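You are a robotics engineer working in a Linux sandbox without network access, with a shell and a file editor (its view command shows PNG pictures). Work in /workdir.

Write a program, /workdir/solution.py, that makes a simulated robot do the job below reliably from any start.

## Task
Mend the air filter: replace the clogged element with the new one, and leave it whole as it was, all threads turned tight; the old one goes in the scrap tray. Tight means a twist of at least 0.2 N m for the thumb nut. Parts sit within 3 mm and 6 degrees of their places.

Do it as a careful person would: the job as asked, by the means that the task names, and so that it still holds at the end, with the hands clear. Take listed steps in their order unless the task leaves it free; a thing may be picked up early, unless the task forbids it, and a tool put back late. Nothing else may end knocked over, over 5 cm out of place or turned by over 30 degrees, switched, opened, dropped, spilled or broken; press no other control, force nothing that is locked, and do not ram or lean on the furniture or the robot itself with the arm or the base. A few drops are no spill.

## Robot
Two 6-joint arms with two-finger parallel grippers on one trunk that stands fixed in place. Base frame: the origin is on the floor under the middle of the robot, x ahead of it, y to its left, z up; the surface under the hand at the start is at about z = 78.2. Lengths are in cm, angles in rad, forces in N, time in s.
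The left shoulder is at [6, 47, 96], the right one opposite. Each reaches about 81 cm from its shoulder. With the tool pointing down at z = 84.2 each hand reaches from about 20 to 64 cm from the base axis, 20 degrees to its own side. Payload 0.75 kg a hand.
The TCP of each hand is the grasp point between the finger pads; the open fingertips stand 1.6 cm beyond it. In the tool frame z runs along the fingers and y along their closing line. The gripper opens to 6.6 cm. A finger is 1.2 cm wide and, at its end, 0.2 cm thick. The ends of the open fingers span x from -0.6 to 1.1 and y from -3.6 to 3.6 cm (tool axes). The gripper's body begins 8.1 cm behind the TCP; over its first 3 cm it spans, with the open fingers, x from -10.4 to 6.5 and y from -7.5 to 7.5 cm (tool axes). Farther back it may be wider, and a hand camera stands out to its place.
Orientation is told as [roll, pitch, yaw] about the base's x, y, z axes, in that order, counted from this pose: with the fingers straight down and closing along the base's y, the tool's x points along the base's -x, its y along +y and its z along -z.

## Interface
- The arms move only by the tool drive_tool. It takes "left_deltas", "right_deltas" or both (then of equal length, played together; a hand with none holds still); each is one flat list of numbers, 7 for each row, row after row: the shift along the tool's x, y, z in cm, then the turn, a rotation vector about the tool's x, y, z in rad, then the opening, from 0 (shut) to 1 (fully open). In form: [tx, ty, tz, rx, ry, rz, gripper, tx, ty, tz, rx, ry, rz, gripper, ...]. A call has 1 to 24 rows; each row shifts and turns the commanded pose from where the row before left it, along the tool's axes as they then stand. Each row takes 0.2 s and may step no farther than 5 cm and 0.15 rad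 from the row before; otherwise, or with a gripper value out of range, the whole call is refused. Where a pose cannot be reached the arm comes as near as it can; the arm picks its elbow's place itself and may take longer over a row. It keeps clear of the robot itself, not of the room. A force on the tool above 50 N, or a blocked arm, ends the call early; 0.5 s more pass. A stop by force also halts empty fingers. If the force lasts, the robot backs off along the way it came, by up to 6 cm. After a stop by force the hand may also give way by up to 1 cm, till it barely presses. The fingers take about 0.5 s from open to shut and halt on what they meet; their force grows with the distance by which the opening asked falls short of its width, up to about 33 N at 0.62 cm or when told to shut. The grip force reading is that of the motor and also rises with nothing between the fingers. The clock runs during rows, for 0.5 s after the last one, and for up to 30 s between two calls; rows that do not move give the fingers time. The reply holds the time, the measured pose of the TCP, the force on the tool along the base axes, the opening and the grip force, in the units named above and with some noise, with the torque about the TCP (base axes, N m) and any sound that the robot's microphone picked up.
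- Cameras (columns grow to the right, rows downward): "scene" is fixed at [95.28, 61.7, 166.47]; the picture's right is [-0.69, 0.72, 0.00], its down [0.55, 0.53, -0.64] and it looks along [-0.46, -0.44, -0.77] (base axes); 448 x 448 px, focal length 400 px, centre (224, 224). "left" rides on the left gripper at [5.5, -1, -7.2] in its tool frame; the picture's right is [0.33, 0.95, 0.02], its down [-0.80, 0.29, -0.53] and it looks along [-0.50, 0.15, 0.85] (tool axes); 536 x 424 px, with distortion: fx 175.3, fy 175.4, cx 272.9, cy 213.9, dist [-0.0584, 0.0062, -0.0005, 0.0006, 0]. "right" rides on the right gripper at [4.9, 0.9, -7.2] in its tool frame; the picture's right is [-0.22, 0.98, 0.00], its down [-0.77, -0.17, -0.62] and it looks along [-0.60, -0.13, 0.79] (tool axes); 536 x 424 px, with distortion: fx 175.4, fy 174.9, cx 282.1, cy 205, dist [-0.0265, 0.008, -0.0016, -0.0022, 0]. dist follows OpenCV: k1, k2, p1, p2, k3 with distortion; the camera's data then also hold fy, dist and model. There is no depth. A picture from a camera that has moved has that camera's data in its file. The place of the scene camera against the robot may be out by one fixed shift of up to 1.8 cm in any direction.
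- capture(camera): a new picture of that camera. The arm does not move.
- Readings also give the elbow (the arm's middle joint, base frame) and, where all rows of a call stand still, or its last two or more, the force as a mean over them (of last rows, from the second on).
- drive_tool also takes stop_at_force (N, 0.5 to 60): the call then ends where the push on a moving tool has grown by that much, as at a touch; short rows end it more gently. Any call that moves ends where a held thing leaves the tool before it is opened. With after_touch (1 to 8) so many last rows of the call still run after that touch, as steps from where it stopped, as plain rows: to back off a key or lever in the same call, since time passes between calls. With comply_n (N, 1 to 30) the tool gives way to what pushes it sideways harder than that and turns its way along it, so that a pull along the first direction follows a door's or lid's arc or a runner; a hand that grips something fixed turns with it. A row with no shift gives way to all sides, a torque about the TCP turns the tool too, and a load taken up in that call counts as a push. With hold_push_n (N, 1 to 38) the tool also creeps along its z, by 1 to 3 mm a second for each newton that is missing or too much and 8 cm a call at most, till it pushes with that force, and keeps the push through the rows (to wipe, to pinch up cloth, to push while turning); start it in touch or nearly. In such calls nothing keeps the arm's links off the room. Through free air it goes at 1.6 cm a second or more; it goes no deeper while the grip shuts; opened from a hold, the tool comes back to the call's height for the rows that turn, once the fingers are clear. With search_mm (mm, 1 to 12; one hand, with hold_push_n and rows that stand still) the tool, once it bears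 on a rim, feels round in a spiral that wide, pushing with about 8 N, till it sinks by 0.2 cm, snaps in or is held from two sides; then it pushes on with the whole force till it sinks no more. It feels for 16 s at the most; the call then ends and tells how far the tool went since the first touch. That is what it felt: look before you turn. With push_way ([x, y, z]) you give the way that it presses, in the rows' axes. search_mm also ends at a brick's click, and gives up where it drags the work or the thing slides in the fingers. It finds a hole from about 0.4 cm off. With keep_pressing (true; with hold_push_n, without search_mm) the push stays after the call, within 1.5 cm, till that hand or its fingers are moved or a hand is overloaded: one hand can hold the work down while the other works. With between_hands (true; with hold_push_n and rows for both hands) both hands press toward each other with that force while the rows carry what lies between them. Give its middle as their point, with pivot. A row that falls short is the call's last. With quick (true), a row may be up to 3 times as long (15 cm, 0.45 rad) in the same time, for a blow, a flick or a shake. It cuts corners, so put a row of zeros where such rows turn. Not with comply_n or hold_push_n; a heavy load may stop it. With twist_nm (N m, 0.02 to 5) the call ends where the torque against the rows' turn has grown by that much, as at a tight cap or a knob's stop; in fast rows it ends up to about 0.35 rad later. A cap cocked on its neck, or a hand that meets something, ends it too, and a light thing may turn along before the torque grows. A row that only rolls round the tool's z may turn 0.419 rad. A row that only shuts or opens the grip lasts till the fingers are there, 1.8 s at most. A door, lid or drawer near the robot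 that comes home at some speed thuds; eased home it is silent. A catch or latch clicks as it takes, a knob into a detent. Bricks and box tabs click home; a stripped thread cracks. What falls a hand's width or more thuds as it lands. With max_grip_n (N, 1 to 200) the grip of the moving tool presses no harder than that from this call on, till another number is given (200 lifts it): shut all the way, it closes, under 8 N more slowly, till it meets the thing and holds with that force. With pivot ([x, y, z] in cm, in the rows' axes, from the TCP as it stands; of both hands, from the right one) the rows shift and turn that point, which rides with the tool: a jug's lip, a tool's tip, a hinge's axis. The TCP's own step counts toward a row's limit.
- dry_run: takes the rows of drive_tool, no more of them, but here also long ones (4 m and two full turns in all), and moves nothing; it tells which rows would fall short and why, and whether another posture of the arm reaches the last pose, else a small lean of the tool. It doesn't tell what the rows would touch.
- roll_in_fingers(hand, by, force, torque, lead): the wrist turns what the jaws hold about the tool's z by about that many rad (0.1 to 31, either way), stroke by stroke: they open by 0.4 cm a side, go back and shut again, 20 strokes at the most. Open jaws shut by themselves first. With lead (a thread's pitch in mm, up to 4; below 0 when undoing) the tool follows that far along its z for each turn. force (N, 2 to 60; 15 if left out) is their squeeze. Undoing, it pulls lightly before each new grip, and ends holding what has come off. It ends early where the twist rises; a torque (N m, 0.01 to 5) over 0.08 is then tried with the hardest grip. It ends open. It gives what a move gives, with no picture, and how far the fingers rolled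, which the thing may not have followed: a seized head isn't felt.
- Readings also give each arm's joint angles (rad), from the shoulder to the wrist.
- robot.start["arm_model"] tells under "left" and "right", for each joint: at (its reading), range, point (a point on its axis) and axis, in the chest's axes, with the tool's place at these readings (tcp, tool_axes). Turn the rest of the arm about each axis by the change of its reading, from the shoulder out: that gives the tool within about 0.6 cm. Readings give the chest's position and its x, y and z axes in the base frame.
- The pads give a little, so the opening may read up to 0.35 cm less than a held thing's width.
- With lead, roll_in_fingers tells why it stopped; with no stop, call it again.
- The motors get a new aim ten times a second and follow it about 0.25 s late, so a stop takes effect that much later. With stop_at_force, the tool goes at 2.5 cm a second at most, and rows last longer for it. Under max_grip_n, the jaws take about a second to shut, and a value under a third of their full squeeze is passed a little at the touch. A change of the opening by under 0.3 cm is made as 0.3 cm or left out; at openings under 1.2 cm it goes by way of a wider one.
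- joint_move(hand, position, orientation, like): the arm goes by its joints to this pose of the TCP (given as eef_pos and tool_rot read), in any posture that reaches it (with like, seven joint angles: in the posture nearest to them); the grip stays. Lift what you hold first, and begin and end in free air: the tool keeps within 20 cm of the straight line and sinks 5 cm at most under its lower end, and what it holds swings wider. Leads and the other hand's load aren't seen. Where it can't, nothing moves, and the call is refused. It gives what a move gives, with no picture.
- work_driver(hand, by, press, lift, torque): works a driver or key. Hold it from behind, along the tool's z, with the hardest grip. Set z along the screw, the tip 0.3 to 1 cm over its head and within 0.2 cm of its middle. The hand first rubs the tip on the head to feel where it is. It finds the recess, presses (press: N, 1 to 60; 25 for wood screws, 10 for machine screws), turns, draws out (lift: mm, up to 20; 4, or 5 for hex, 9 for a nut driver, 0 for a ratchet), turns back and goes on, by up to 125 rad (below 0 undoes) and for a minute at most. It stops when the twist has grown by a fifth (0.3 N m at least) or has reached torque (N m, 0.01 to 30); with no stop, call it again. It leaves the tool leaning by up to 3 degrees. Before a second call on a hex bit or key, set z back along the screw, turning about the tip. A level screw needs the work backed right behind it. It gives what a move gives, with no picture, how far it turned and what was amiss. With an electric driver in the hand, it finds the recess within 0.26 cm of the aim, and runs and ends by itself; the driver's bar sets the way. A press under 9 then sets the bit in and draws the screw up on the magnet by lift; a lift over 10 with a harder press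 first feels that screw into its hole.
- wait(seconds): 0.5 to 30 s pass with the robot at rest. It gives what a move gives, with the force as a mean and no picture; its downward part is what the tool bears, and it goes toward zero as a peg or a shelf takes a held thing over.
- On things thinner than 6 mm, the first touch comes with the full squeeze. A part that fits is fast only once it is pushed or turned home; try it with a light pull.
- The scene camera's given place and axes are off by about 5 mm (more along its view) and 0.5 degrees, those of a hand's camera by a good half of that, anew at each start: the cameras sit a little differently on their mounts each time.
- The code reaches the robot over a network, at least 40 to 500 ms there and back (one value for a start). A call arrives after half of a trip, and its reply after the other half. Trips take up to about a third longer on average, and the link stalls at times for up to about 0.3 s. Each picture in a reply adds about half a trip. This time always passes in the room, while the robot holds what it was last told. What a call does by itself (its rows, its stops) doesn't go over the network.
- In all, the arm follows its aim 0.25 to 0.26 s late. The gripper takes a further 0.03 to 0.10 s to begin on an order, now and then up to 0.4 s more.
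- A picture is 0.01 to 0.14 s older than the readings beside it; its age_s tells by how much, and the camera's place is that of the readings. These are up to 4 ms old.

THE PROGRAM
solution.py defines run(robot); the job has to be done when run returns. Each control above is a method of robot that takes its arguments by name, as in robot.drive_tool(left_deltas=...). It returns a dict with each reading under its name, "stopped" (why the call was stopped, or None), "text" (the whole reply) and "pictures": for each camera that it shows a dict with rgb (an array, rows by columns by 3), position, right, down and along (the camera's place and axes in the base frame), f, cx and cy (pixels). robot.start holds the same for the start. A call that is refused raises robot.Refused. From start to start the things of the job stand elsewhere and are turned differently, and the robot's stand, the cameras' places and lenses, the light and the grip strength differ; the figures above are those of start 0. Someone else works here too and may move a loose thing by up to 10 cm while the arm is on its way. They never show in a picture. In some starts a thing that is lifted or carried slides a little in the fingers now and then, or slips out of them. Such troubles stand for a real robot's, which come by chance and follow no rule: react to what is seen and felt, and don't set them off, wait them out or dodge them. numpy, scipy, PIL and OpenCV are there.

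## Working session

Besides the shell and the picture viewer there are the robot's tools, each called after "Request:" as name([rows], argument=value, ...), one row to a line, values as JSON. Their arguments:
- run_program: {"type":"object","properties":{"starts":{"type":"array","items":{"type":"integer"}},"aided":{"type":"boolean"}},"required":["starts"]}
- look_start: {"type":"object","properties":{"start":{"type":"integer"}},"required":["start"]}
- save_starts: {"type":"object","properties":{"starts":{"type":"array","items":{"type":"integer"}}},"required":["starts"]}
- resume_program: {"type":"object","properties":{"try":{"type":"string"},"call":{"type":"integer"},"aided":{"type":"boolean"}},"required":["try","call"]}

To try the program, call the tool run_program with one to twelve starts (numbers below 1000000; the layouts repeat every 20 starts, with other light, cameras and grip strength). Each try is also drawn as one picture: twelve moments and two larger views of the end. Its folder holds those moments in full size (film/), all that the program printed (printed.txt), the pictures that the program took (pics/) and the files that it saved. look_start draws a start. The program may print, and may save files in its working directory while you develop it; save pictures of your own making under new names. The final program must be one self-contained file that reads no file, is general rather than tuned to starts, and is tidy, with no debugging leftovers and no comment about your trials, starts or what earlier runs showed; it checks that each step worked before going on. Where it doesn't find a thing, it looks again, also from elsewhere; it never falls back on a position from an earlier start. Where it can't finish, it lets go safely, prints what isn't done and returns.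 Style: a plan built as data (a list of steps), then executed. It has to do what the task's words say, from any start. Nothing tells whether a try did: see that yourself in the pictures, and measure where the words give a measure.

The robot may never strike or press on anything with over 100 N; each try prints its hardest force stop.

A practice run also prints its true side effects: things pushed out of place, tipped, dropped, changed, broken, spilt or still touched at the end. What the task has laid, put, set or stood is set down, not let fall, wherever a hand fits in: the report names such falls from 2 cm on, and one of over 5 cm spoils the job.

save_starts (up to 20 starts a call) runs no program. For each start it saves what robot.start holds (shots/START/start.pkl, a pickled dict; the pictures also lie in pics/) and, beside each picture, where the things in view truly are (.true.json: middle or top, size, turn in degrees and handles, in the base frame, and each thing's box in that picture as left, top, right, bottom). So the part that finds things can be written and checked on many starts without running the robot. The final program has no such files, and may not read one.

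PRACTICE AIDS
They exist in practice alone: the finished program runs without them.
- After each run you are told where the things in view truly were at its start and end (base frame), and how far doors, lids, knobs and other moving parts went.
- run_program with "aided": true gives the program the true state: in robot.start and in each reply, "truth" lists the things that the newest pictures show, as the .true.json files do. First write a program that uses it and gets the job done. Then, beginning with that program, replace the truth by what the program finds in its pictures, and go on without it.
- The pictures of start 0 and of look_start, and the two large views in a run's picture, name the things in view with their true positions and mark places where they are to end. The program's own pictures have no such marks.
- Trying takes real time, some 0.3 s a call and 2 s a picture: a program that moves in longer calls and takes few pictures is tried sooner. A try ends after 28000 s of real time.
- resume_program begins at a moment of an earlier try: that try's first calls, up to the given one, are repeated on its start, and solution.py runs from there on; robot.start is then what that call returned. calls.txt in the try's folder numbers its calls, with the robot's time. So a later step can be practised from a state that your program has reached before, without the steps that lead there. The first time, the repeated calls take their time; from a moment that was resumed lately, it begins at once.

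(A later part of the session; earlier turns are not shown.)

```bash
cd /workdir && ls . src dev runs && wc -l src/*.py && cat src/a_geom.py src/b_view.py
```

```text
.:
dev
pics
runs
shots
solution.py
src
start0

dev:
an0.py
an1.py
an2.py
an3.py
an4.py
an5.py
an6.py
an7.py
an8.py
an9.py
ba0.py
e1.py
e2.py
e3.py
e4.py
e5.py
e6.py
exp0.py
fm.pkl
kin0.py
ld.py
logger.py
mont.py
off.py
pc.py
sv.py
t1.py
t2.py
t3.py
t4.py
t5.py
t6.py
t7.py
t8.py
t9.py

runs:
002_start17
003_start0
004_start0
004_start3
004_start7
005_start3
006_start17
007_start20
007_start21
007_start22
007_start23
007_start24
007_start25
007_start26
007_start27
007_start28
007_start29
008_start25
009_start25
010_start25
011_start25

src:
a_geom.py
b_view.py
c_arm.py
d_bench.py
e_parts.py
  105 src/a_geom.py
   75 src/b_view.py
  214 src/c_arm.py
  207 src/d_bench.py
  177 src/e_parts.py
  778 total
"""Replace the clogged element of an air filter with two soft, imprecise arms.

The hand cameras first map the bench top, which calibrates both arms.  The parts are
then located by fitting their outlines, and the steps of PLAN are carried out and checked
one by one.  Lengths are in cm, angles in rad; poses are 4 x 4 matrices in the base frame.
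"""
import itertools

import cv2
import numpy as np
from scipy.optimize import least_squares
from scipy.spatial.transform import Rotation

UP = np.array([0.0, 0.0, 1.0])


class Failure(Exception):
    """A step did not work."""


# ---------------------------------------------------------------- geometry

def unit(v):
    return v / (np.linalg.norm(v, axis=-1, keepdims=True) + 1e-12)


def norm(v):
    return np.linalg.norm(v, axis=-1)


def angle_between(a, b):
    return float(np.arccos(np.clip(a @ b, -1, 1)))


def rot_x(a):
    c, s = np.cos(a), np.sin(a)
    return np.array([[1, 0, 0], [0, c, -s], [0, s, c]])


def rot_y(a):
    c, s = np.cos(a), np.sin(a)
    return np.array([[c, 0, s], [0, 1, 0], [-s, 0, c]])


def rot_z(a):
    c, s = np.cos(a), np.sin(a)
    return np.array([[c, -s, 0], [s, c, 0], [0, 0, 1]])


def turn(vector):
    return cv2.Rodrigues(np.array(vector, float))[0]


def turn_vector(matrix):
    return Rotation.from_matrix(matrix).as_rotvec()


def turn_onto(a, b):
    """The shortest turn that takes the direction a to the direction b."""
    across = np.cross(a, b)
    if norm(across) < 1e-9:
        across = np.cross(a, [0.6, 0.8, 0.0])
    return turn(unit(across) * angle_between(a, b))


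def pose(position=(0, 0, 0), axes=np.eye(3)):
    matrix = np.eye(4)
    matrix[:3, :3], matrix[:3, 3] = axes, position
    return matrix


def inverse(p):
    return pose(-p[:3, :3].T @ p[:3, 3], p[:3, :3].T)


def apply(p, points):
    return np.asarray(points, float) @ p[:3, :3].T + p[:3, 3]


def shifted(p, by):
    return pose(p[:3, 3] + by, p[:3, :3])


def blend(a, b, share):
    swing = turn_vector(a[:3, :3].T @ b[:3, :3])
    return pose(a[:3, 3] + share * (b[:3, 3] - a[:3, 3]), a[:3, :3] @ turn(share * swing))


def gap(a, b):
    """Shift and turn (base axes) that lead from pose a to pose b."""
    return np.r_[b[:3, 3] - a[:3, 3], turn_vector(b[:3, :3] @ a[:3, :3].T)]


def nudged(p, by):
    return pose(p[:3, 3] + by[:3], turn(by[3:]) @ p[:3, :3])


FINGERS_DOWN = np.diag([-1.0, 1.0, -1.0])


def hand_axes(heading, lean=0.0, spin=0.0):
    """Fingers down, leaning toward the heading, and spun about their own direction."""
    return rot_z(heading) @ rot_y(-lean) @ FINGERS_DOWN @ rot_z(spin)


# ---------------------------------------------------------------- pictures

# Convex pieces of one finger in tool axes, with y counted outward from its pad.
FINGER = [np.array(piece) for piece in (
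    [(-0.6, 0.15, 1.75), (0.7, 0.0, 1.75), (0.7, 0.25, 1.75), (2.3, 0.45, -3.95), (2.3, 2.1, -3.95),
     (-1.85, 0.4, -4.45), (-1.85, 2.0, -4.45)],
    [(2.4, 0.3, -4.2), (2.85, 0.2, -4.7), (2.85, 2.35, -4.7), (2.4, 2.35, -4.2), (3.1, 2.3, -5.6),
     (2.3, 0.4, -8.1), (2.3, 2.8, -8.1), (-1.2, 0.4, -8.1), (-1.2, 2.8, -8.1), (-1.85, 0.4, -4.45)])]


class View:
    """A picture with its camera; a hand's view also knows its arm's state."""

    def __init__(self, picture):
        self.rgb = np.ascontiguousarray(picture['rgb'])
        self.image = cv2.GaussianBlur(self.rgb.astype(np.float32), (0, 0), 0.6)
        self.focal = np.array([picture['f'], picture.get('fy', picture['f'])])
        self.centre = np.array([picture['cx'], picture['cy']]) - 0.5
        self.lens = np.array(picture.get('dist', np.zeros(5)), float)[:4]
        axes = np.array([picture['right'], picture['down'], picture['along']]).T
        self.told = pose(picture['position'], Rotation.from_matrix(axes).as_matrix())
        self.pose = self.told.copy()
        self.clear = np.ones(self.rgb.shape[:2], np.uint8)
        self.arm = self.joints = self.tool = self.opening = self.field = None

    @property
    def eye(self):
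        return self.pose[:3, 3]

    def directions(self, points):
        return unit(apply(inverse(self.pose), points))

    def pixels_of(self, local):
        depth = np.maximum(local[..., 2], np.hypot(local[..., 0], local[..., 1]) / 5 + 1e-6)
        x, y = local[..., 0] / depth, local[..., 1] / depth
        k1, k2, p1, p2 = self.lens
        r = np.minimum(x * x + y * y, 4.5)
        swell = 1 + k1 * r + k2 * r * r
        bent = np.stack([x * swell + 2 * p1 * x * y + p2 * (r + 2 * x * x),
                         y * swell + p1 * (r + 2 * y * y) + 2 * p2 * x * y], -1)
        return np.where(local[..., 2:] > 0, bent * self.focal + self.centre, -1e3)

    def project(self, points):
        return self.pixels_of(apply(inverse(self.pose), points))

    def sees(self, pixels):
        return sample(self.clear, pixels, cv2.INTER_NEAREST) > 0

    def mask_fingers(self, mount, margin):
        covered = np.zeros_like(self.clear)
        shares = np.linspace(0, 1, 6)[:, None, None, None]
        for piece, side in itertools.product(FINGER, (1, -1)):
            corners = (piece + [0, self.opening / 2, 0]) * [1, side, 1]
            points = (corners[:, None] * shares + corners[None] * (1 - shares)).reshape(-1, 3)
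            local = apply(inverse(mount), points)
            outline = self.pixels_of(local[local[:, 2] > 0.05]).round().astype(np.int32)
            cv2.fillConvexPoly(covered, cv2.convexHull(outline), 1)
        covered[[0, -1]] = covered[:, [0, -1]] = 1
        self.clear = 1 - cv2.dilate(covered, disc(margin))


def disc(radius):
    size = 2 * int(round(radius)) + 1
    return cv2.getStructuringElement(cv2.MORPH_ELLIPSE, (size, size))


def sample(image, pixels, mode=cv2.INTER_LINEAR):
    """The image's values at an array of pixels of any shape; zero outside."""
    count = pixels.size // 2
    grid = np.zeros((count // 1024 + 1, 1024, 2), np.float32)
    grid.reshape(-1, 2)[:count] = pixels.reshape(-1, 2)
    values = cv2.remap(image, grid, None, mode).reshape((-1,) + image.shape[2:])
    return values[:count].reshape(pixels.shape[:-1] + image.shape[2:])
```

```bash
cd /workdir && cat src/c_arm.py
```

```text
# ---------------------------------------------------------------- arms

FULL_OPENING = 6.6
TIP = 1.6                                   # fingertips beyond the TCP
UPPER_ARM = np.array([6.0, 0.0, 30.0])      # shoulder to elbow with the shoulder at zero
FOREARM, HAND = 30.0, 19.97
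FLANGE = np.array([[0, 0, 1.0], [0, 1, 0], [-1, 0, 0]])
STICTION = np.array([0.003, 0.010, 0.006, 0.001, 0.002, 0.005])   # lag of each joint
STIFFNESS = 27500.0                         # of shoulder, elbow and wrist, N cm per rad
MAX_SPIN = 2.98
LEAST_ELBOW = 0.36                          # a little short of the straight arm


class Arm:
    """One arm, with its calibration and the pose that it was last told to take."""

    def __init__(self, robot, name):
        self.robot, self.name = robot, name
        self.side = 1 if name == 'left' else -1
        self.signs = np.array([-self.side, 1, 1, -self.side, 1, -self.side])
        self.shoulder = np.add(robot.start['arm_model'][name]['point'][1],
                               np.round(robot.start['chest position'], 1))
        self.offsets, self.shift, self.flex = np.zeros(6), np.zeros(3), np.zeros(2)
        self.trim = np.zeros(6)
        self.reading = robot.start
        self.told_mount = inverse(self.read_pose) @ View(robot.start['pictures'][name]).told
        self.mount = self.told_mount.copy()
        self.command = None
        self.lags = np.array([-STICTION, STICTION])     # of each joint, going back and forth
        self.ways = np.zeros(6)                         # -1 to 1: how each joint last moved
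        self.press = 0.0
        self.grip = 1.0
        self.aim = self.pose

    # kinematics as the motors see them
    def chain(self, q):
        """Elbow, wrist and tool pose for these joint angles."""
        waist = rot_z(q[0])
        fore = waist @ rot_y(q[1] + q[2] - np.pi / 2)
        axes = fore @ rot_x(q[3]) @ rot_y(q[4]) @ rot_x(q[5]) @ FLANGE
        elbow = self.shoulder + waist @ rot_y(q[1]) @ UPPER_ARM
        wrist = elbow + FOREARM * fore[:, 0]
        return elbow, wrist, pose(wrist + HAND * axes[:, 2], axes)

    def forward(self, q):
        return self.chain(q)[2]

    def solve(self, tool):
        wrist = tool[:3, 3] - HAND * tool[:3, 2] - self.shoulder
        span, upper = norm(wrist), norm(UPPER_ARM)
        heading, rise = np.arctan2(wrist[1], wrist[0]), np.arcsin(wrist[2] / span)
        above = np.arccos(np.clip((upper ** 2 + span ** 2 - FOREARM ** 2) / (2 * upper * span), -1, 1))
        below = np.arccos(np.clip((FOREARM ** 2 + span ** 2 - upper ** 2) / (2 * FOREARM * span), -1, 1))
        shoulder = np.arctan2(UPPER_ARM[2], UPPER_ARM[0]) - rise - above
        m = (rot_z(heading) @ rot_y(below - rise)).T @ tool[:3, :3] @ FLANGE.T
        return np.array([heading, shoulder, np.pi / 2 - shoulder - rise + below,
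                         np.arctan2(m[1, 0], -m[2, 0]), np.arccos(np.clip(m[0, 0], -1, 1)),
                         np.arctan2(m[0, 1], m[0, 2])])

    @staticmethod
    def levers(q):
        """How hard gravity pulls on shoulder and elbow, about 1 at full stretch."""
        fore = np.sin(q[1] + q[2]) + 0.3 * np.sin(q[1] + q[2] + q[4])
        return np.array([0.5 * (np.sin(q[1] + 0.2) + fore), fore])

    def sag(self, q):
        return np.r_[0, self.levers(q) * [0.027, 0.0065], 0, 0.002, 0]

    # calibrated kinematics
    def joint_errors(self, q):
        return self.offsets + np.r_[0, self.flex * self.levers(q), 0, 0, 0]

    def corrected(self, read, q):
        """Where the tool truly is when the motors read this pose and these angles."""
        true = shifted(self.forward(q + self.joint_errors(q)), self.shift)
        return true @ inverse(self.forward(q)) @ read

    def joints_for(self, tool):
        q = self.solve(shifted(nudged(tool, -self.trim), -self.shift))
        return q - self.joint_errors(q)

    def strain(self, tool):
        """0 for an easy pose, growing toward the joints' limits, infinite beyond them."""
        q = self.joints_for(tool)
        if not (LEAST_ELBOW < q[2] < 2.6 and -0.8 < q[1] < 1.19 and abs(q[3]) < 1.9
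                and 0.3 < q[4] < 2.15 and abs(q[5]) < MAX_SPIN):
            return np.inf
        return 2 * max(0, 0.85 - q[2]) + 2 * max(0, 0.6 - q[4])

    # readings
    @property
    def read_pose(self):
        axes = Rotation.from_euler('xyz', self.reading[self.name + '_tool_rot']).as_matrix()
        return pose(self.reading[self.name + '_eef_pos'], axes @ FINGERS_DOWN)

    @property
    def joints(self):
        return self.signs * np.delete(self.reading[self.name + '_joint angles'], 2)

    @property
    def pose(self):
        return nudged(self.corrected(self.read_pose, self.joints), self.trim)

    @property
    def opening(self):
        return self.reading[self.name + '_gripper_width']

    @property
    def twist(self):
        """Torque that works against a positive roll of the tool."""
        return -float(np.dot(self.reading[self.name + '_moment'], self.read_pose[:3, 2]))

    def heading_to(self, point):
        return float(np.arctan2(point[1] - self.shoulder[1], point[0] - self.shoulder[0]))

    def photo(self):
        view = View(self.robot.capture(camera=self.name)['pictures'][self.name])
        view.arm, view.joints, view.opening = self, self.joints, self.opening
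        view.tool = self.read_pose
        self.place_view(view)
        return view

    def place_view(self, view):
        read = view.told @ inverse(self.told_mount)
        view.pose = nudged(self.corrected(read, view.joints), self.trim) @ self.mount
        view.mask_fingers(self.mount, 3)

    # motion
    def command_for(self, q):
        """What to tell the soft arm so that it comes to these angles and presses as wanted."""
        elbow, wrist, tool = self.chain(q)
        levers = (tool[:3, 3] - [self.shoulder, elbow, wrist]) @ rot_z(q[0])[:, 0]
        lag = self.lags.mean(0) + self.ways * (self.lags[1] - self.lags[0]) / 2
        return self.forward(q - self.sag(q) + lag + np.insert(levers, [0, 2, 3], 0) * self.press / STIFFNESS)

    def swing_to(self, tool):
        """Move through free air by the joints; this also fixes the commanded pose."""
        q = self.joints_for(tool)
        self.ways, self.press = np.clip(4 * (q - self.joints) / STICTION, -1, 1), 0.0
        command = self.command_for(q)
        angles = Rotation.from_matrix(command[:3, :3] @ FINGERS_DOWN).as_euler('xyz')
        self.reading = self.robot.joint_move(
            hand=self.name, position=command[:3, 3].tolist(), orientation=angles.tolist(),
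            like=np.insert(self.signs * q, 2, 0).tolist())
        self.command, self.aim = command, tool

    def follow(self, waypoints, speed=12.0, rate=0.6, press=0.0, rest=1, **options):
        """Drive through true poses; returns why the robot stopped early, or None."""
        self.press = press
        if press:
            self.ways[1:3] = 1
        before, commands = self.joints_for(self.aim), []
        for goal in waypoints:
            way = gap(self.aim, goal)
            count = int(max(1, np.ceil(5 * max(norm(way[:3]) / speed, norm(way[3:]) / rate))))
            for k in range(count):
                q = self.joints_for(blend(self.aim, goal, (k + 1) / count))
                self.ways = np.clip(self.ways + 4 * (q - before) / STICTION, -1, 1)
                commands.append(self.command_for(q))
                before = q
            self.aim = goal
        rows = []
        for command in commands:
            start, way = self.command, gap(self.command, command)
            count = int(max(norm(way[:3]) / 4.8, norm(way[3:]) / 0.146)) + 1
            for k in range(count):
                step = inverse(self.command) @ blend(start, command, (k + 1) / count)
                rows.append(self.row(step[:3, 3], turn_vector(step[:3, :3])))
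        return self.send(rows + [self.row()] * rest, **options)

    def row(self, shift=(0, 0, 0), swing=(0, 0, 0)):
        """One row for drive_tool, rounded as the robot takes it."""
        shift, swing = np.round(shift, 2), np.round(swing, 3)
        self.command = self.command @ pose(shift, turn(swing))
        return np.r_[shift, swing, round(self.grip, 3)]

    def send(self, rows, **options):
        for batch in np.array_split(rows, (len(rows) + 23) // 24):
            self.reading = self.robot.drive_tool(**{self.name + '_deltas': batch.ravel().tolist()}, **options)
            stopped = self.reading['stopped'] or ('out of reach' if 'out of reach' in self.reading['text'] else None)
            if stopped:
                self.command, self.aim = self.read_pose, self.pose
                return stopped
        return None

    def move_by(self, shift, **options):
        return self.follow([shifted(self.aim, shift)], **options)

    def roll_to(self, spin, rate=2.0, **options):
        """Turn the last joint alone."""
        angle = spin - self.joints_for(self.aim)[5]
        count = int(5 * abs(angle) / rate) + 1
        self.aim = self.aim @ pose(axes=rot_z(angle))
        rows = [self.row(swing=(0, 0, angle / count)) for _ in range(count)]
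        return self.send(rows + [self.row()], **options)

    def set_grip(self, opening, **options):
        self.grip = float(np.clip(opening / FULL_OPENING, 0, 1))
        return self.send([self.row()], **options)

    def settle(self, within=0.06, tries=5):
        """In free air, learn what the joints still lag and work it off."""
        for _ in range(tries):
            error = gap(self.pose, self.aim)
            if norm(error[:2]) < within and abs(error[2]) < 1.5 * within and norm(error[3:5]) < 0.01:
                return
            misses = self.joints_for(self.aim) - self.joints_for(self.pose)
            for j in np.flatnonzero(abs(misses) > [0.0006, 0.0006, 0.0008, 0.001, 0.001, 0.01]):
                if abs(self.ways[j]) == 1:
                    self.lags[int(self.ways[j] > 0), j] += misses[j]
                self.ways[j] = np.sign(misses[j])
            usual = np.array([-STICTION, STICTION])
            self.lags = np.clip(self.lags, usual - STICTION - 0.005, usual + STICTION + 0.005)
            self.follow([self.aim])
```

```bash
cd /workdir && cat src/d_bench.py src/e_parts.py
```

```text
# ---------------------------------------------------------------- the bench top

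CELL = 0.125
MAP_CORNER = np.array([18.0, -56.0])
MAP_SHAPE = (896, 496)
ROUGH_BENCH_HEIGHT = 78.2


class Bench:
    """A map of the bench top's pattern, which tells where a picture was truly taken."""

    def __init__(self):
        self.height = ROUGH_BENCH_HEIGHT
        self.cells = np.stack(np.meshgrid(np.arange(MAP_SHAPE[1]), np.arange(MAP_SHAPE[0])), -1)
        self.pattern = self.bare = self.colours = self.seen = self.marks = None

    def points(self, cells, above=0.0):
        flat = MAP_CORNER + CELL * np.asarray(cells, float)
        return np.concatenate([flat, np.full_like(flat[..., :1], self.height + above)], -1)

    @staticmethod
    def cells_of(points):
        return (np.asarray(points)[..., :2] - MAP_CORNER) / CELL

    def from_above(self, view):
        """The view's colours laid onto the map, and the cells that it covers."""
        reach = 1.5 * (view.eye[2] - self.height) + 2
        near = norm(self.cells - self.cells_of(view.eye)) < reach / CELL
        pixels = np.full(MAP_SHAPE + (2,), -9, np.float32)
        pixels[near] = view.project(self.points(self.cells[near]))
        clear = cv2.erode(view.clear, disc(4))
        return (cv2.remap(view.image, pixels, None, cv2.INTER_LINEAR),
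                cv2.remap(clear, pixels, None, cv2.INTER_NEAREST))

    def texture(self, view):
        colours, covered = self.from_above(view)
        weight = covered.astype(np.float32)

        def smooth(values, width):
            return (cv2.GaussianBlur(values * weight, (0, 0), width)
                    / (cv2.GaussianBlur(weight, (0, 0), width) + 1e-4))

        grey = np.log(colours.mean(2) + 10)
        detail = smooth(grey, 0.9) - smooth(grey, 5)
        detail /= np.sqrt(smooth(detail ** 2, 8) + 0.015 ** 2)
        return np.clip(128 + 45 * detail * weight, 0, 255).astype(np.uint8), cv2.erode(covered, disc(7))

    @staticmethod
    def track(source, target, cells, levels):
        if cells is None or len(cells) == 0:
            return np.zeros((0, 2)), np.zeros((0, 2))
        found, ok, error = cv2.calcOpticalFlowPyrLK(source, target, cells, None, winSize=(19, 19), maxLevel=levels)
        good = (ok.ravel() > 0) & (error.ravel() < 20)
        return cells[good, 0], found[good, 0]

    def survey(self, views, arms):
        """Match the views with each other, calibrate the arms by them and draw the map."""
        def sights(i, j, a, b):
            return i, j, views[i].directions(self.points(a)), views[j].directions(self.points(b))

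        features = [cv2.SIFT_create(700).detectAndCompute(*self.texture(view)) for view in views]
        pairs = []
        for i, j in itertools.combinations(range(len(views)), 2):
            if min(len(features[i][0]), len(features[j][0])) < 16:
                continue
            matches = [a for a, b in cv2.BFMatcher().knnMatch(features[i][1], features[j][1], k=2)
                       if a.distance < 0.75 * b.distance]
            if len(matches) < 16:
                continue
            a = np.array([features[i][0][m.queryIdx].pt for m in matches])
            b = np.array([features[j][0][m.trainIdx].pt for m in matches])
            flat = (cv2.findHomography(a, b, cv2.RANSAC, 2.0)[1].ravel() > 0) & (norm(a - b) < 10 / CELL)
            if flat.sum() > 15:
                pairs.append(sights(i, j, a[flat], b[flat]))
        if len(pairs) < 2 * len(views):
            raise Failure('the bench shows too little pattern to calibrate the arms')
        self.adjust(views, pairs, 0.15)
        textures = [self.texture(view) for view in views]
        fine = []
        for i, j, _, _ in pairs:
            corners = cv2.goodFeaturesToTrack(textures[i][0], 250, 0.05, 10, blockSize=9,
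                                              mask=textures[i][1] * textures[j][1])
            fine.append(sights(i, j, *self.track(textures[i][0], textures[j][0], corners, 1)))
        self.adjust(views, fine, 0.04)
        linked = [views[k] for k in sorted({k for pair in pairs for k in pair[:2]})]
        self.calibrate(linked, arms)
        for view in views:
            matched = view.pose
            view.arm.place_view(view)
            if view in linked and norm(gap(matched, view.pose)[:3]) < 0.3:
                view.pose = matched
        self.draw(views)

    def adjust(self, views, pairs, noise):
        """Shift and turn the cameras until matched sights meet on the bench top."""
        count = len(views)
        first = np.array([view.eye for view in views])
        heights = np.tile([0, 0, 1.0, 0, 0, 0], count)
        for stage in range(9):
            drift = np.c_[[view.eye for view in views] - first, np.zeros((count, 3))].ravel()
            normal = np.eye(6 * count) + 1e6 * np.outer(heights, heights)
            slope = normal @ drift
            for i, j, *sights in pairs:
                spots, derivatives = [], []
                for view, local, sign in zip((views[i], views[j]), sights, (1, -1)):
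                    rays = local @ view.pose[:3, :3].T
                    rays *= (self.height - view.eye[2]) / rays[:, 2:]
                    slide = np.zeros((len(rays), 2, 3))
                    slide[:, :, :2], slide[:, :, 2] = np.eye(2), -rays[:, :2] / rays[:, 2:]
                    spots.append((view.eye + rays)[:, :2])
                    derivatives += [sign * slide, sign * np.cross(rays[:, None], slide)]
                miss = spots[0] - spots[1]
                weight = 1 / noise / (1 + (norm(miss) / (noise * (1 + 20 * 0.4 ** stage))) ** 2)
                rows = (np.concatenate(derivatives, 2) * weight[:, None, None]).reshape(-1, 12)
                index = np.r_[6 * i:6 * i + 6, 6 * j:6 * j + 6]
                normal[np.ix_(index, index)] += rows.T @ rows
                slope[index] += rows.T @ (miss * weight[:, None]).ravel()
            for view, step in zip(views, -np.linalg.solve(normal, slope).reshape(count, 6)):
                view.pose = nudged(view.pose, step)

    def calibrate(self, views, arms):
        """Fit joint offsets and camera mounts, and tie the map to the base frame."""
        spread = np.r_[np.tile(np.repeat([0.05, 1.5, 0.3, 0.006, 0.015], [6, 3, 3, 3, 2]), 2), 3, 3, 3, 0.1, 0.1]
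        middle = np.array([40.0, 0.0, self.height])
        matched = [view.pose for view in views]
        reads = [view.told @ inverse(view.arm.told_mount) for view in views]

        def misses(x, weights):
            values = x * spread
            for arm, v in zip(arms, values[:34].reshape(2, 17)):
                arm.offsets, arm.shift, arm.flex = v[:6], v[6:9], v[15:]
                arm.mount = nudged(arm.told_mount, v[9:15])
            swivel, out = rot_z(values[37]), []
            for view, camera, read in zip(views, matched, reads):
                view.pose = pose(middle + values[34:37] + (1 + values[38]) * swivel @ (camera[:3, 3] - middle),
                                 swivel @ camera[:3, :3])
                tool = view.arm.corrected(read, view.joints)
                out.append(np.r_[gap(view.pose, tool @ view.arm.mount) / np.repeat([0.02, 0.0006], 3),
                                 (tool[:3, 3] - read[:3, 3]) / 1.0])
            return np.r_[(np.array(out) * weights[:, None]).ravel(), x]

        x, weights = np.zeros(len(spread)), np.ones(len(views))
        for _ in range(3):
            x = least_squares(misses, x, args=(weights,), method='lm', max_nfev=400).x
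            errors = norm(misses(x, np.ones(len(views)))[:-len(x)].reshape(-1, 9)[:, :6])
            weights = 1 / np.hypot(1, errors / (2 * np.median(errors) + 1)) ** 2
        if np.median(errors) > 12:
            raise Failure('the arms could not be calibrated')
        self.height += x[36] * spread[36]
        self.errors = errors  #DEV

    def draw(self, views):
        """The map: the pattern, the colours, and where all views agree on a bare top."""
        textures = [self.texture(view) for view in views]
        details = np.array([(image.astype(np.float32) - 128) * covered for image, covered in textures])
        covers = np.array([covered for _, covered in textures], np.float32)
        weights = covers
        for _ in range(3):
            total = (details * weights).sum(0)
            agreement = np.array([likeness(d, total - d * w, 4) for d, w in zip(details, weights)]) * covers
            weights = np.clip(agreement, 0.05, 1) ** 4 * covers
        self.pattern = (128 + (details * weights).sum(0) / (weights.sum(0) + 1e-9)).astype(np.uint8)
        self.seen = covers.sum(0)
        agreeing = (agreement > 0.75).sum(0)
        self.bare = ((agreeing >= 3) & (agreeing >= 0.4 * self.seen)).astype(np.uint8)
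        self.marks = cv2.goodFeaturesToTrack(self.pattern, 4000, 0.03, 7, blockSize=9,
                                             mask=cv2.erode(self.bare, disc(5)))
        colours = np.zeros(MAP_SHAPE + (3,), np.float32)
        weights = weights + 0.1 * covers
        for view, weight in zip(views, weights):
            colours += self.from_above(view)[0] * weight[..., None]
        self.colours = colours / (weights.sum(0)[..., None] + 1e-9)

    def locate(self, view):
        """Put a view's camera where the pattern shows it to be; tells whether that worked."""
        guess = view.pose
        for levels in (2, 0):
            image, covered = self.texture(view)
            marks = self.marks[sample(covered, self.marks[:, 0], cv2.INTER_NEAREST) > 0]
            known, found = self.track(self.pattern, image, marks, levels)
            if len(known) < 25:
                view.pose = guess
                return False
            points, pixels = self.points(known), view.project(self.points(found))

            def misses(step):
                view.pose = nudged(guess, step)
                return np.r_[(view.project(points) - pixels).ravel() / 0.3, step / np.repeat([0.15, 0.006], 3)]

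            fit = least_squares(misses, np.zeros(6), loss='soft_l1', x_scale=np.repeat([1, 0.05], 3))
            fit = least_squares(misses, fit.x, loss='cauchy', x_scale=np.repeat([1, 0.05], 3))
            view.pose = nudged(guess, fit.x)
        agreeing = (norm(fit.fun[:-6].reshape(-1, 2)) < 2.5).sum()
        view.stats = (len(known), int(agreeing), fit.x)  #DEV
        if agreeing < max(25, 0.4 * len(known)) or norm(fit.x[:3]) > 1.0:
            view.pose = guess
            return False
        return True


def likeness(a, b, width):
    """Local correlation of two patterns that vary about zero."""
    def smooth(values):
        return cv2.GaussianBlur(values, (0, 0), width)
    return smooth(a * b) / np.sqrt(smooth(a * a) * smooth(b * b) + 1e-12)


# ---------------------------------------------------------------- round parts

class Part:
    """A part made of drums (radius, bottom, top) on one axis, with a bore through it.

    Sizes are those of the full-size filter, times the scale found in the pictures.
    The pose has its origin in the middle of the underside and its z along the axis.
    """

    def __init__(self, name, drums, bore, glassy=False):
        self.name, self.shape, self.bore, self.glassy = name, np.array(drums, float), bore, glassy
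        self.scale = 0.965
        self.pose = None

    @property
    def drums(self):
        return self.shape * self.scale

    @property
    def height(self):
        return self.drums[:, 2].max()

    @property
    def radius(self):
        return self.drums[:, 0].max()

    @property
    def middle(self):
        return apply(self.pose, [0, 0, self.height / 2])

    @property
    def tilt(self):
        return angle_between(self.pose[:3, 2], UP)

    def hides(self, points, eye, at, grown=0.0):
        """Which of these points the part, in pose `at`, hides from the eye."""
        start = apply(inverse(at), points)
        way = apply(inverse(at), eye) - start
        rise = np.where(abs(way[..., 2]) < 1e-6, 1e-6, way[..., 2])
        nearest = -(start[..., :2] * way[..., :2]).sum(-1) / ((way[..., :2] ** 2).sum(-1) + 1e-9)
        hidden = np.zeros(start.shape[:-1], bool)
        for radius, bottom, top in self.drums + [grown, -grown, grown]:
            a, b = (bottom - start[..., 2]) / rise, (top - start[..., 2]) / rise
            enter, leave = np.maximum(np.minimum(a, b), 0), np.minimum(np.maximum(a, b), 1)
            passing = start[..., :2] + np.clip(nearest, enter, leave)[..., None] * way[..., :2]
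            hidden |= (enter < leave) & (norm(passing) < radius)
        return hidden

    def outline(self, at, eye, spacing=0.2):
        """Points and tangents, in the part's own axes, of the edges that the eye can see."""
        local_eye = apply(inverse(at), eye)
        rings = [(radius, z) for radius, bottom, top in self.drums for z in (bottom, top)]
        if self.bore:
            rings += [(self.bore * self.scale, z) for z in (0, self.height)]
        points, tangents = [], []
        for radius, z in rings:
            a = np.linspace(0, 2 * np.pi, max(12, int(2 * np.pi * radius / spacing)), endpoint=False)
            points.append(np.c_[radius * np.cos(a), radius * np.sin(a), np.full_like(a, z)])
            tangents.append(np.c_[-np.sin(a), np.cos(a), np.zeros_like(a)])
        for (radius, bottom, top), side in itertools.product(self.drums, (1, -1)):
            if norm(local_eye[:2]) > 1.1 * radius:
                a = np.arctan2(local_eye[1], local_eye[0]) + side * np.arccos(radius / norm(local_eye[:2]))
                z = np.arange(bottom + spacing / 2, top - spacing / 4, spacing)
                points.append(np.c_[np.tile([radius * np.cos(a), radius * np.sin(a)], (len(z), 1)), z])
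                tangents.append(np.tile(UP, (len(z), 1)))
        points, tangents = np.vstack(points), np.vstack(tangents)
        seen = ~self.hides(points, local_eye, np.eye(4), -0.02)
        return points[seen], tangents[seen]

    def edges(self, view, at, others=(), spacing=0.2):
        """The outline's points in the part's axes, their pixels and their normals there."""
        local, tangents = self.outline(at, view.eye, spacing)
        points = apply(at, local)
        pixels = view.project(points)
        along = unit(view.project(apply(at, local + 0.02 * tangents)) - pixels)
        seen = view.sees(pixels)
        for other in others:
            seen &= ~other.hides(points, view.eye, other.pose, -0.03)
        return local[seen], pixels[seen], (along[:, ::-1] * [1, -1])[seen]


def edge_field(view):
    """Per pixel, the doubled direction of the colour gradient, of length up to one."""
    if view.field is None:
        dx, dy = (cv2.Sobel(view.image, cv2.CV_32F, *order) / 8 for order in ((1, 0), (0, 1)))
        xx, xy, yy = (dx * dx).sum(2), (dx * dy).sum(2), (dy * dy).sum(2)
        faint = (3 + 0.04 * view.image.mean(2)) ** 2
        view.field = np.dstack([xx - yy, 2 * xy]) * (view.clear / (xx + yy + faint))[..., None]
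    return view.field


def outline_scores(part, at, views, shifts, others=(), spacing=0.35):
    """How well the part's outline, moved by each of the shifts, lies on edges: 0 to 1."""
    total, count = np.zeros(len(shifts)), 10
    for view in views:
        local, _, normals = part.edges(view, at, others, spacing)
        if len(local):
            doubled = np.c_[normals[:, 0] ** 2 - normals[:, 1] ** 2, 2 * normals[:, 0] * normals[:, 1]]
            field = sample(edge_field(view), view.project(apply(at, local) + shifts[:, None]))
            total += (field * doubled).sum((1, 2))
            count += len(local)
    return total / count


def outline_score(part, at, views, others=()):
    return float(outline_scores(part, at, views, np.zeros((1, 3)), others, 0.2)[0])


def box_of_shifts(reach, step):
    axes = [step * np.arange(-round(r / step), round(r / step) + 1) for r in reach]
    return np.stack(np.meshgrid(*axes), -1).reshape(-1, 3)


def best_shift(part, at, views, shifts, others=()):
    scores = outline_scores(part, at, views, shifts, others)
    return shifted(at, shifts[scores.argmax()])


def nearest_edges(view, pixels, normals, reach):
    """For each pixel, how far along its normal the likeliest edge lies, and its weight."""
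    steps = np.arange(-reach - 1, reach + 1.01, 0.25)
    lines = pixels[:, None] + steps[None, :, None] * normals[:, None]
    aside = (normals[:, ::-1] * [1, -1])[:, None]
    profile = sum(sample(view.image, lines + k * aside) for k in (-1, 0, 1)) / 3
    strength = norm(profile[:, 6:] - profile[:, :-6]) / 1.5
    steps, inner = steps[4:-4], strength[:, 1:-1]
    peaks = (inner >= strength[:, :-2]) & (inner > strength[:, 2:]) & view.sees(lines[:, 4:-4])
    merit = peaks * np.sqrt(inner) * np.exp(-0.7 * (steps / reach) ** 2)
    best, rows = merit.argmax(1), np.arange(len(pixels))
    found = (inner * peaks)[rows, best]
    return steps[best], found ** 2 / (found ** 2 + 6 ** 2)


def fit_part(part, guess, views, spread, others=(), start=None, axes=np.eye(3), reaches=(3, 2, 1.5, 1.5)):
    """The pose near the guess that puts the part's outline on the pictures' edges.

    `spread` tells how far off the guess may be: shift and turn along `axes`, then size.
    Returns the pose and the factor by which the part seems larger than thought.
    """
    spread = np.array(spread, float)
    middle = np.array([0, 0, part.height / 2])

    def posed(x):
        values = x * spread
        turned = turn(axes @ values[3:6]) @ guess[:3, :3]
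        return pose(apply(guess, middle) + axes @ values[:3] - turned @ middle, turned), 1 + values[6]

    x = np.zeros(7)
    if start is not None:
        x[:3] = (apply(start, middle) - apply(guess, middle)) @ axes / spread[:3]
        x[3:6] = turn_vector(turn_onto(guess[:3, 2], start[:3, 2])) @ axes / spread[3:6]
    for reach in reaches:
        at, size = posed(x)
        found = []
        for view in views:
            local, _, normals = part.edges(view, at, others)
            if len(local) > 5:
                pixels = view.project(apply(at, local * size))
                offsets, weights = nearest_edges(view, pixels, normals, reach)
                found.append((view, local, pixels + offsets[:, None] * normals, normals, weights))
        if not found:
            break

        def misses(x):
            at, size = posed(x)
            return np.concatenate([((view.project(apply(at, local * size)) - target) * normals).sum(1)
                                   for view, local, target, normals, _ in found])

        trust = np.concatenate([item[4] for item in found])
        slopes = np.array([(misses(x + 1e-3 * unit_step) - misses(x)) / 1e-3 for unit_step in np.eye(7)]).T
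        for _ in range(4):
            miss = misses(x)
            weighted = slopes.T * trust / (1 + (miss / (0.35 * reach)) ** 2)
            x = x - np.linalg.solve(weighted @ slopes + np.eye(7), weighted @ miss + x)
    return posed(x)
```

```bash
cd /workdir && cat dev/logger.py dev/sv.py dev/e5.py dev/off.py dev/t3.py dev/t5.py
```

```text
# ---- development only: records every call ----
import pickle as _pk, time as _tm
class _Log:
    def __init__(s, robot):
        s._r = robot; s.start = robot.start; s.Refused = robot.Refused
        s._f = open('log.pkl', 'wb'); s._n = 0; s.truth = {}
        s._put('start', {}, robot.start)
    def _put(s, name, kw, r):
        for t in r.get('truth', []) or []: s.truth[t['name']] = t
        _pk.dump((s._n, name, kw, r), s._f); s._f.flush()
    def note(s, tag, obj):
        _pk.dump((s._n, 'note', {'tag': tag}, {'obj': obj}), s._f); s._f.flush()
    def __getattr__(s, name):
        fn = getattr(s._r, name)
        def call(**kw):
            s._n += 1
            try:
                r = fn(**kw)
            except s.Refused as e:
                s._put(name, kw, {'refused': str(e)}); print('  REFUSED', s._n, name, e); raise
            s._put(name, kw, r)
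            extra = [l for l in r.get('text', '').split('\n') if not l.startswith(('time_s', 'left_', 'right_', 'chest', 'taken', 'stops so far', 'left joints allow', 'right joints allow'))]
            if extra: print('  [%d %s]' % (s._n, name), ' | '.join(extra))
            return r
        return call
SURVEY=[(40,24,102,0,0.5),(48,20,101,.15,-.9),(51,12,100,.5,0),(46,4,101,.45,1.0),(40,-3,101,.4,-.5),(35,6,101,0,1.9),(36,12,100,0,0.4),(36,12,100,0,-1.6),(29,16,101,-.35,0)]
def survey(robot):
    arms=[Arm(robot,'left'),Arm(robot,'right')];views=[]
    def rest(a):
        p=[26,27*a.side,108];return pose(p,hand_axes(a.heading_to(p)))
    for a in arms:
        a.swing_to(rest(a))
    for a in arms:
        vs=[]
        for x,y,z,lean,spin in SURVEY:
            p=[x,a.side*y-(0 if a.side>0 else 4)-2,z];g=pose(p,hand_axes(a.heading_to(p),lean,-a.side*spin))
            if not np.isfinite(a.strain(g)): print('unreachable',a.name,p);continue
            a.swing_to(g);a.set_grip(6.6);vs.append(a.photo())
        ms=[inverse(v.tool)@v.told for v in vs]
        a.told_mount=pose(np.mean([m[:3,3] for m in ms],0),Rotation.from_matrix([m[:3,:3] for m in ms]).mean().as_matrix())
        views+=vs;a.swing_to(rest(a))
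    return arms,views

np.set_printoptions(precision=2,suppress=True,linewidth=200)
def run(robot):
    robot=_Log(robot)
    arms,views=survey(robot);b=Bench();b.survey(views,arms);T=robot.truth
    for a in arms: a.aim=a.pose
    nut=Part('thumb nut',[(.75,0,.6),(1.46,.6,1.5)],.38)
    g=pose(np.array(T[nut.name]['centre'])-[0,0,nut.height/2])
    nut.pose,sz=fit_part(nut,g,views,[1,1,1,.001,.001,.001,.03],start=best_shift(nut,g,views,box_of_shifts((.6,.6,.45),.15)));nut.scale*=sz;s=nut.scale
    off=nut.middle-T[nut.name]['centre'];print('scale',s,'off',off)
    c=nut.pose[:3,3].copy();a,o=sorted(arms,key=lambda a:norm(a.shoulder-c))
    def show(tag,names=('thumb nut','air filter base')):
        r=a.reading;p=a.pose
        print(tag,robot._n,r['time_s'],p[:3,3]-[c[0],c[1],b.height],'aim %.2f'%(a.aim[2,3]-b.height),'sp %.2f'%a.joints[5],'F',r[a.name+'_ft_force'],'tw %.2f'%a.twist,'w',a.opening,[(*T[n]['centre'],T[n]['yaw'],T[n]['tilt']) for n in names])
    def look(a):
        v=a.photo();ok=b.locate(v);return v
    h=a.heading_to(c);D=np.array([0,0,nut.height-1.15+TIP]);z=c+D
    def G(spin,dz=0,z=None,h=h): return pose(z+[0,0,dz],hand_axes(h,0,spin))
    a.swing_to(G(2.7,7,z));a.follow([G(2.7,2,z)]);a.settle()
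    a.move_by([0,0,-2],speed=3);a.settle();still=0
    for k in range(14):
        a.set_grip(0,max_grip_n=200);show('shut')
        a.follow([a.aim],press=10 if k==0 else 2)
        if k==0:
            for sp in (.03,.06,.1,.2):
                a.roll_to(2.7-sp);a.photo();show('  crack')
        a.roll_to(-2.7);a.photo();show('  rolled')
        a.follow([a.aim]);a.set_grip(5);v=look(a)
        a.roll_to(2.7);v2=look(a);last=nut.pose[2,3]
        nut.pose,_=fit_part(nut,nut.pose,[v,v2],[.3,.3,.3,.001,.001,.001,.0001],start=best_shift(nut,nut.pose,[v,v2],box_of_shifts((.5,.5,.3),.1)));print('  nut fit',nut.pose[:3,3]-c,round(outline_score(nut,nut.pose,[v,v2]),2))
        z=nut.pose[:3,3]+D;a.swing_to(G(2.7,0,z));show('  sync');a.settle()
        still=still+1 if nut.pose[2,3]-last<.03 else 0
        if still==2: break
    print((a.lags*1000).round())
    a.set_grip(0)
    for _ in range(3): a.move_by([0,0,.4]);a.photo();show('  pull')
    if T['thumb nut']['centre'][2]-T['air filter base']['centre'][2]<6.8:
        a.move_by([0,0,-1.2]);a.set_grip(6.6);return
    c[:2]=nut.pose[:2,3]
    def tour(at,height):
        for dx,dy,lean,spin in ((-7,0,.9,0),(-3,0,.2,0),(0,0,0,2.2),(0,0,0,-1.5)):
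            a.swing_to(pose(np.r_[at[:2],b.height+height]+rot_z(h)@[dx,dy,0],hand_axes(h,lean,spin)));a.set_grip(6.6);a.photo()
    def put(xy,below,name,high):
        p=np.r_[xy,b.height+below];hh=a.heading_to(p);sp=0
        a.roll_to(0)
        a.follow([pose([p[0],p[1],a.aim[2,3]],hand_axes(hh))]);a.follow([G(sp,.8,p,hh)]);a.photo();show('over',(name,))
        for _ in range(3):
            a.move_by([0,0,-.4],speed=2);a.photo();show('  down',(name,))
        a.move_by([0,0,.3]);a.set_grip(6.6);a.photo();show('  open',(name,));a.move_by([0,0,3]);a.photo();a.roll_to(2);a.photo();a.roll_to(-2);a.photo();a.roll_to(0);a.move_by([0,0,b.height+high-a.aim[2,3]])
    def take(top,depth,name,lift):
        p=np.r_[c[:2],b.height+top*s-depth+TIP];a.swing_to(G(0,b.height+19-p[2],p));a.follow([G(0,depth+.7,p)]);a.settle();a.photo()
        a.move_by([0,0,-depth-.7],speed=4);a.photo();a.set_grip(0,max_grip_n=14);a.photo();show('took',(name,'air filter base'))
        for d in (.4,.4,.4,lift-1.2):
            a.move_by([0,0,d],speed=4);a.photo();show('  up',(name,'air filter base'))
    a.move_by([0,0,3]);a.photo();show('lifted')
    put([34,0],nut.height-1.15+TIP,'thumb nut',19);tour(c,16)
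    take(11.4,1.5,'filter bowl',10);put([44,2],7.4*s-1.5+TIP,'filter bowl',19);tour(c,16)
    take(10.9,1.0,'element retainer',5);put([45,13],1.7*s-1+TIP,'element retainer',19);tour(c,16)
    take(9.2,1.5,'clogged element',10);put([53,9],5.2*s-1.5+TIP,'clogged element',19);tour(c,16)
import sys,glob,pickle,time,types
sys.path.insert(0,'/workdir/dev')
from ld import load
from PIL import Image
for f in sorted(glob.glob('/workdir/src/*.py')): exec(compile(open(f).read(),f,'exec'))
np.set_printoptions(precision=2,suppress=True,linewidth=200)
def replay(d):
    L=load(d);rb=types.SimpleNamespace(start=L[0][3]);arms={h:Arm(rb,h) for h in ('left','right')};views=[];T={}
    for n,name,kw,r in L:
        for t in r.get('truth') or []: T[t['name']]=t
        if 'left_eef_pos' in r:
            for a in arms.values(): a.reading=r
        if name=='capture' and kw['camera']!='scene':
            rb.capture=lambda camera:r;v=arms[kw['camera']].photo();v.call=n;v.truth=dict(T);views.append(v)
    for a in arms.values():
        ms=[inverse(v.tool)@v.told for v in views if v.arm is a][:9]
        a.told_mount=pose(np.mean([m[:3,3] for m in ms],0),Rotation.from_matrix([m[:3,:3] for m in ms]).mean().as_matrix());a.robot=None;a.reading=None
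    return list(arms.values()),views,T
def overlay(v,items,centre,half=45,z=4,gamma=.8):
    c=np.round(v.project(centre)).astype(int);M=np.array([[z,0,-(c[0]-half)*z+(z-1)/2],[0,z,-(c[1]-half)*z+(z-1)/2]],float);n=int(2*half*z)
    im=cv2.warpAffine((255*(v.rgb/255.)**gamma).astype(np.uint8),M,(n,n),flags=cv2.INTER_CUBIC)
    for k,(part,at,*o) in enumerate(items):
        for u in part.edges(v,at,*o)[1]:
            q=np.round(M@np.r_[u,1]).astype(int);im[max(0,q[1]):max(0,q[1]+2),max(0,q[0]):max(0,q[0]+2)]=[(0,255,0),(255,0,255),(0,255,255),(255,0,0)][k%4]
    return im
def sheet(ims,cols,out='/workdir/pics/a.png'):
    h=max(i.shape[0] for i in ims);w=max(i.shape[1] for i in ims);S=np.zeros((h*((len(ims)+cols-1)//cols),w*cols,3),np.uint8)
    for k,i in enumerate(ims): S[h*(k//cols):h*(k//cols)+i.shape[0],w*(k%cols):w*(k%cols)+i.shape[1]]=i
    Image.fromarray(S).save(out)
from off import *
for d in sys.argv[1:]:
    arms,views,T=replay(d);views=views[:18];t=time.time();b=Bench();b.survey(views,arms)
    print(d,len(views),'%.1fs'%(time.time()-t),'h %.2f'%b.height,T['air filter base']['foot_top_z'][0],'err',np.median(b.errors).round(1),b.errors.max().round(1),[np.degrees(a.offsets).round(1) for a in arms],len(b.marks),{k:T.get('air filter leaflet',{}).get(k) for k in ('centre','size','yaw')})
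    pickle.dump((arms,views,T,b),open(d+'/sv.pkl','wb'))
for v in views[::4]:
    print(b.locate(v),getattr(v,'stats',None))
Image.fromarray(np.hstack([b.colours.astype(np.uint8),np.dstack([b.pattern]*3)//(2-b.bare[...,None])])).save('pics/a.png')
from off import *
d=sys.argv[1];arms,views,T=replay(d);b=Bench();b.survey(views[:18],arms)
for v in views[18:]:
    v.arm.place_view(v);v.ok=b.locate(v)
pickle.dump((arms,views,T,b),open(d+'/all.pkl','wb'))
print([(v.call,v.ok,v.stats[1],round(float(norm(v.stats[2][:3])),2)) for v in views[18:] if hasattr(v,'stats')][-75:])
```

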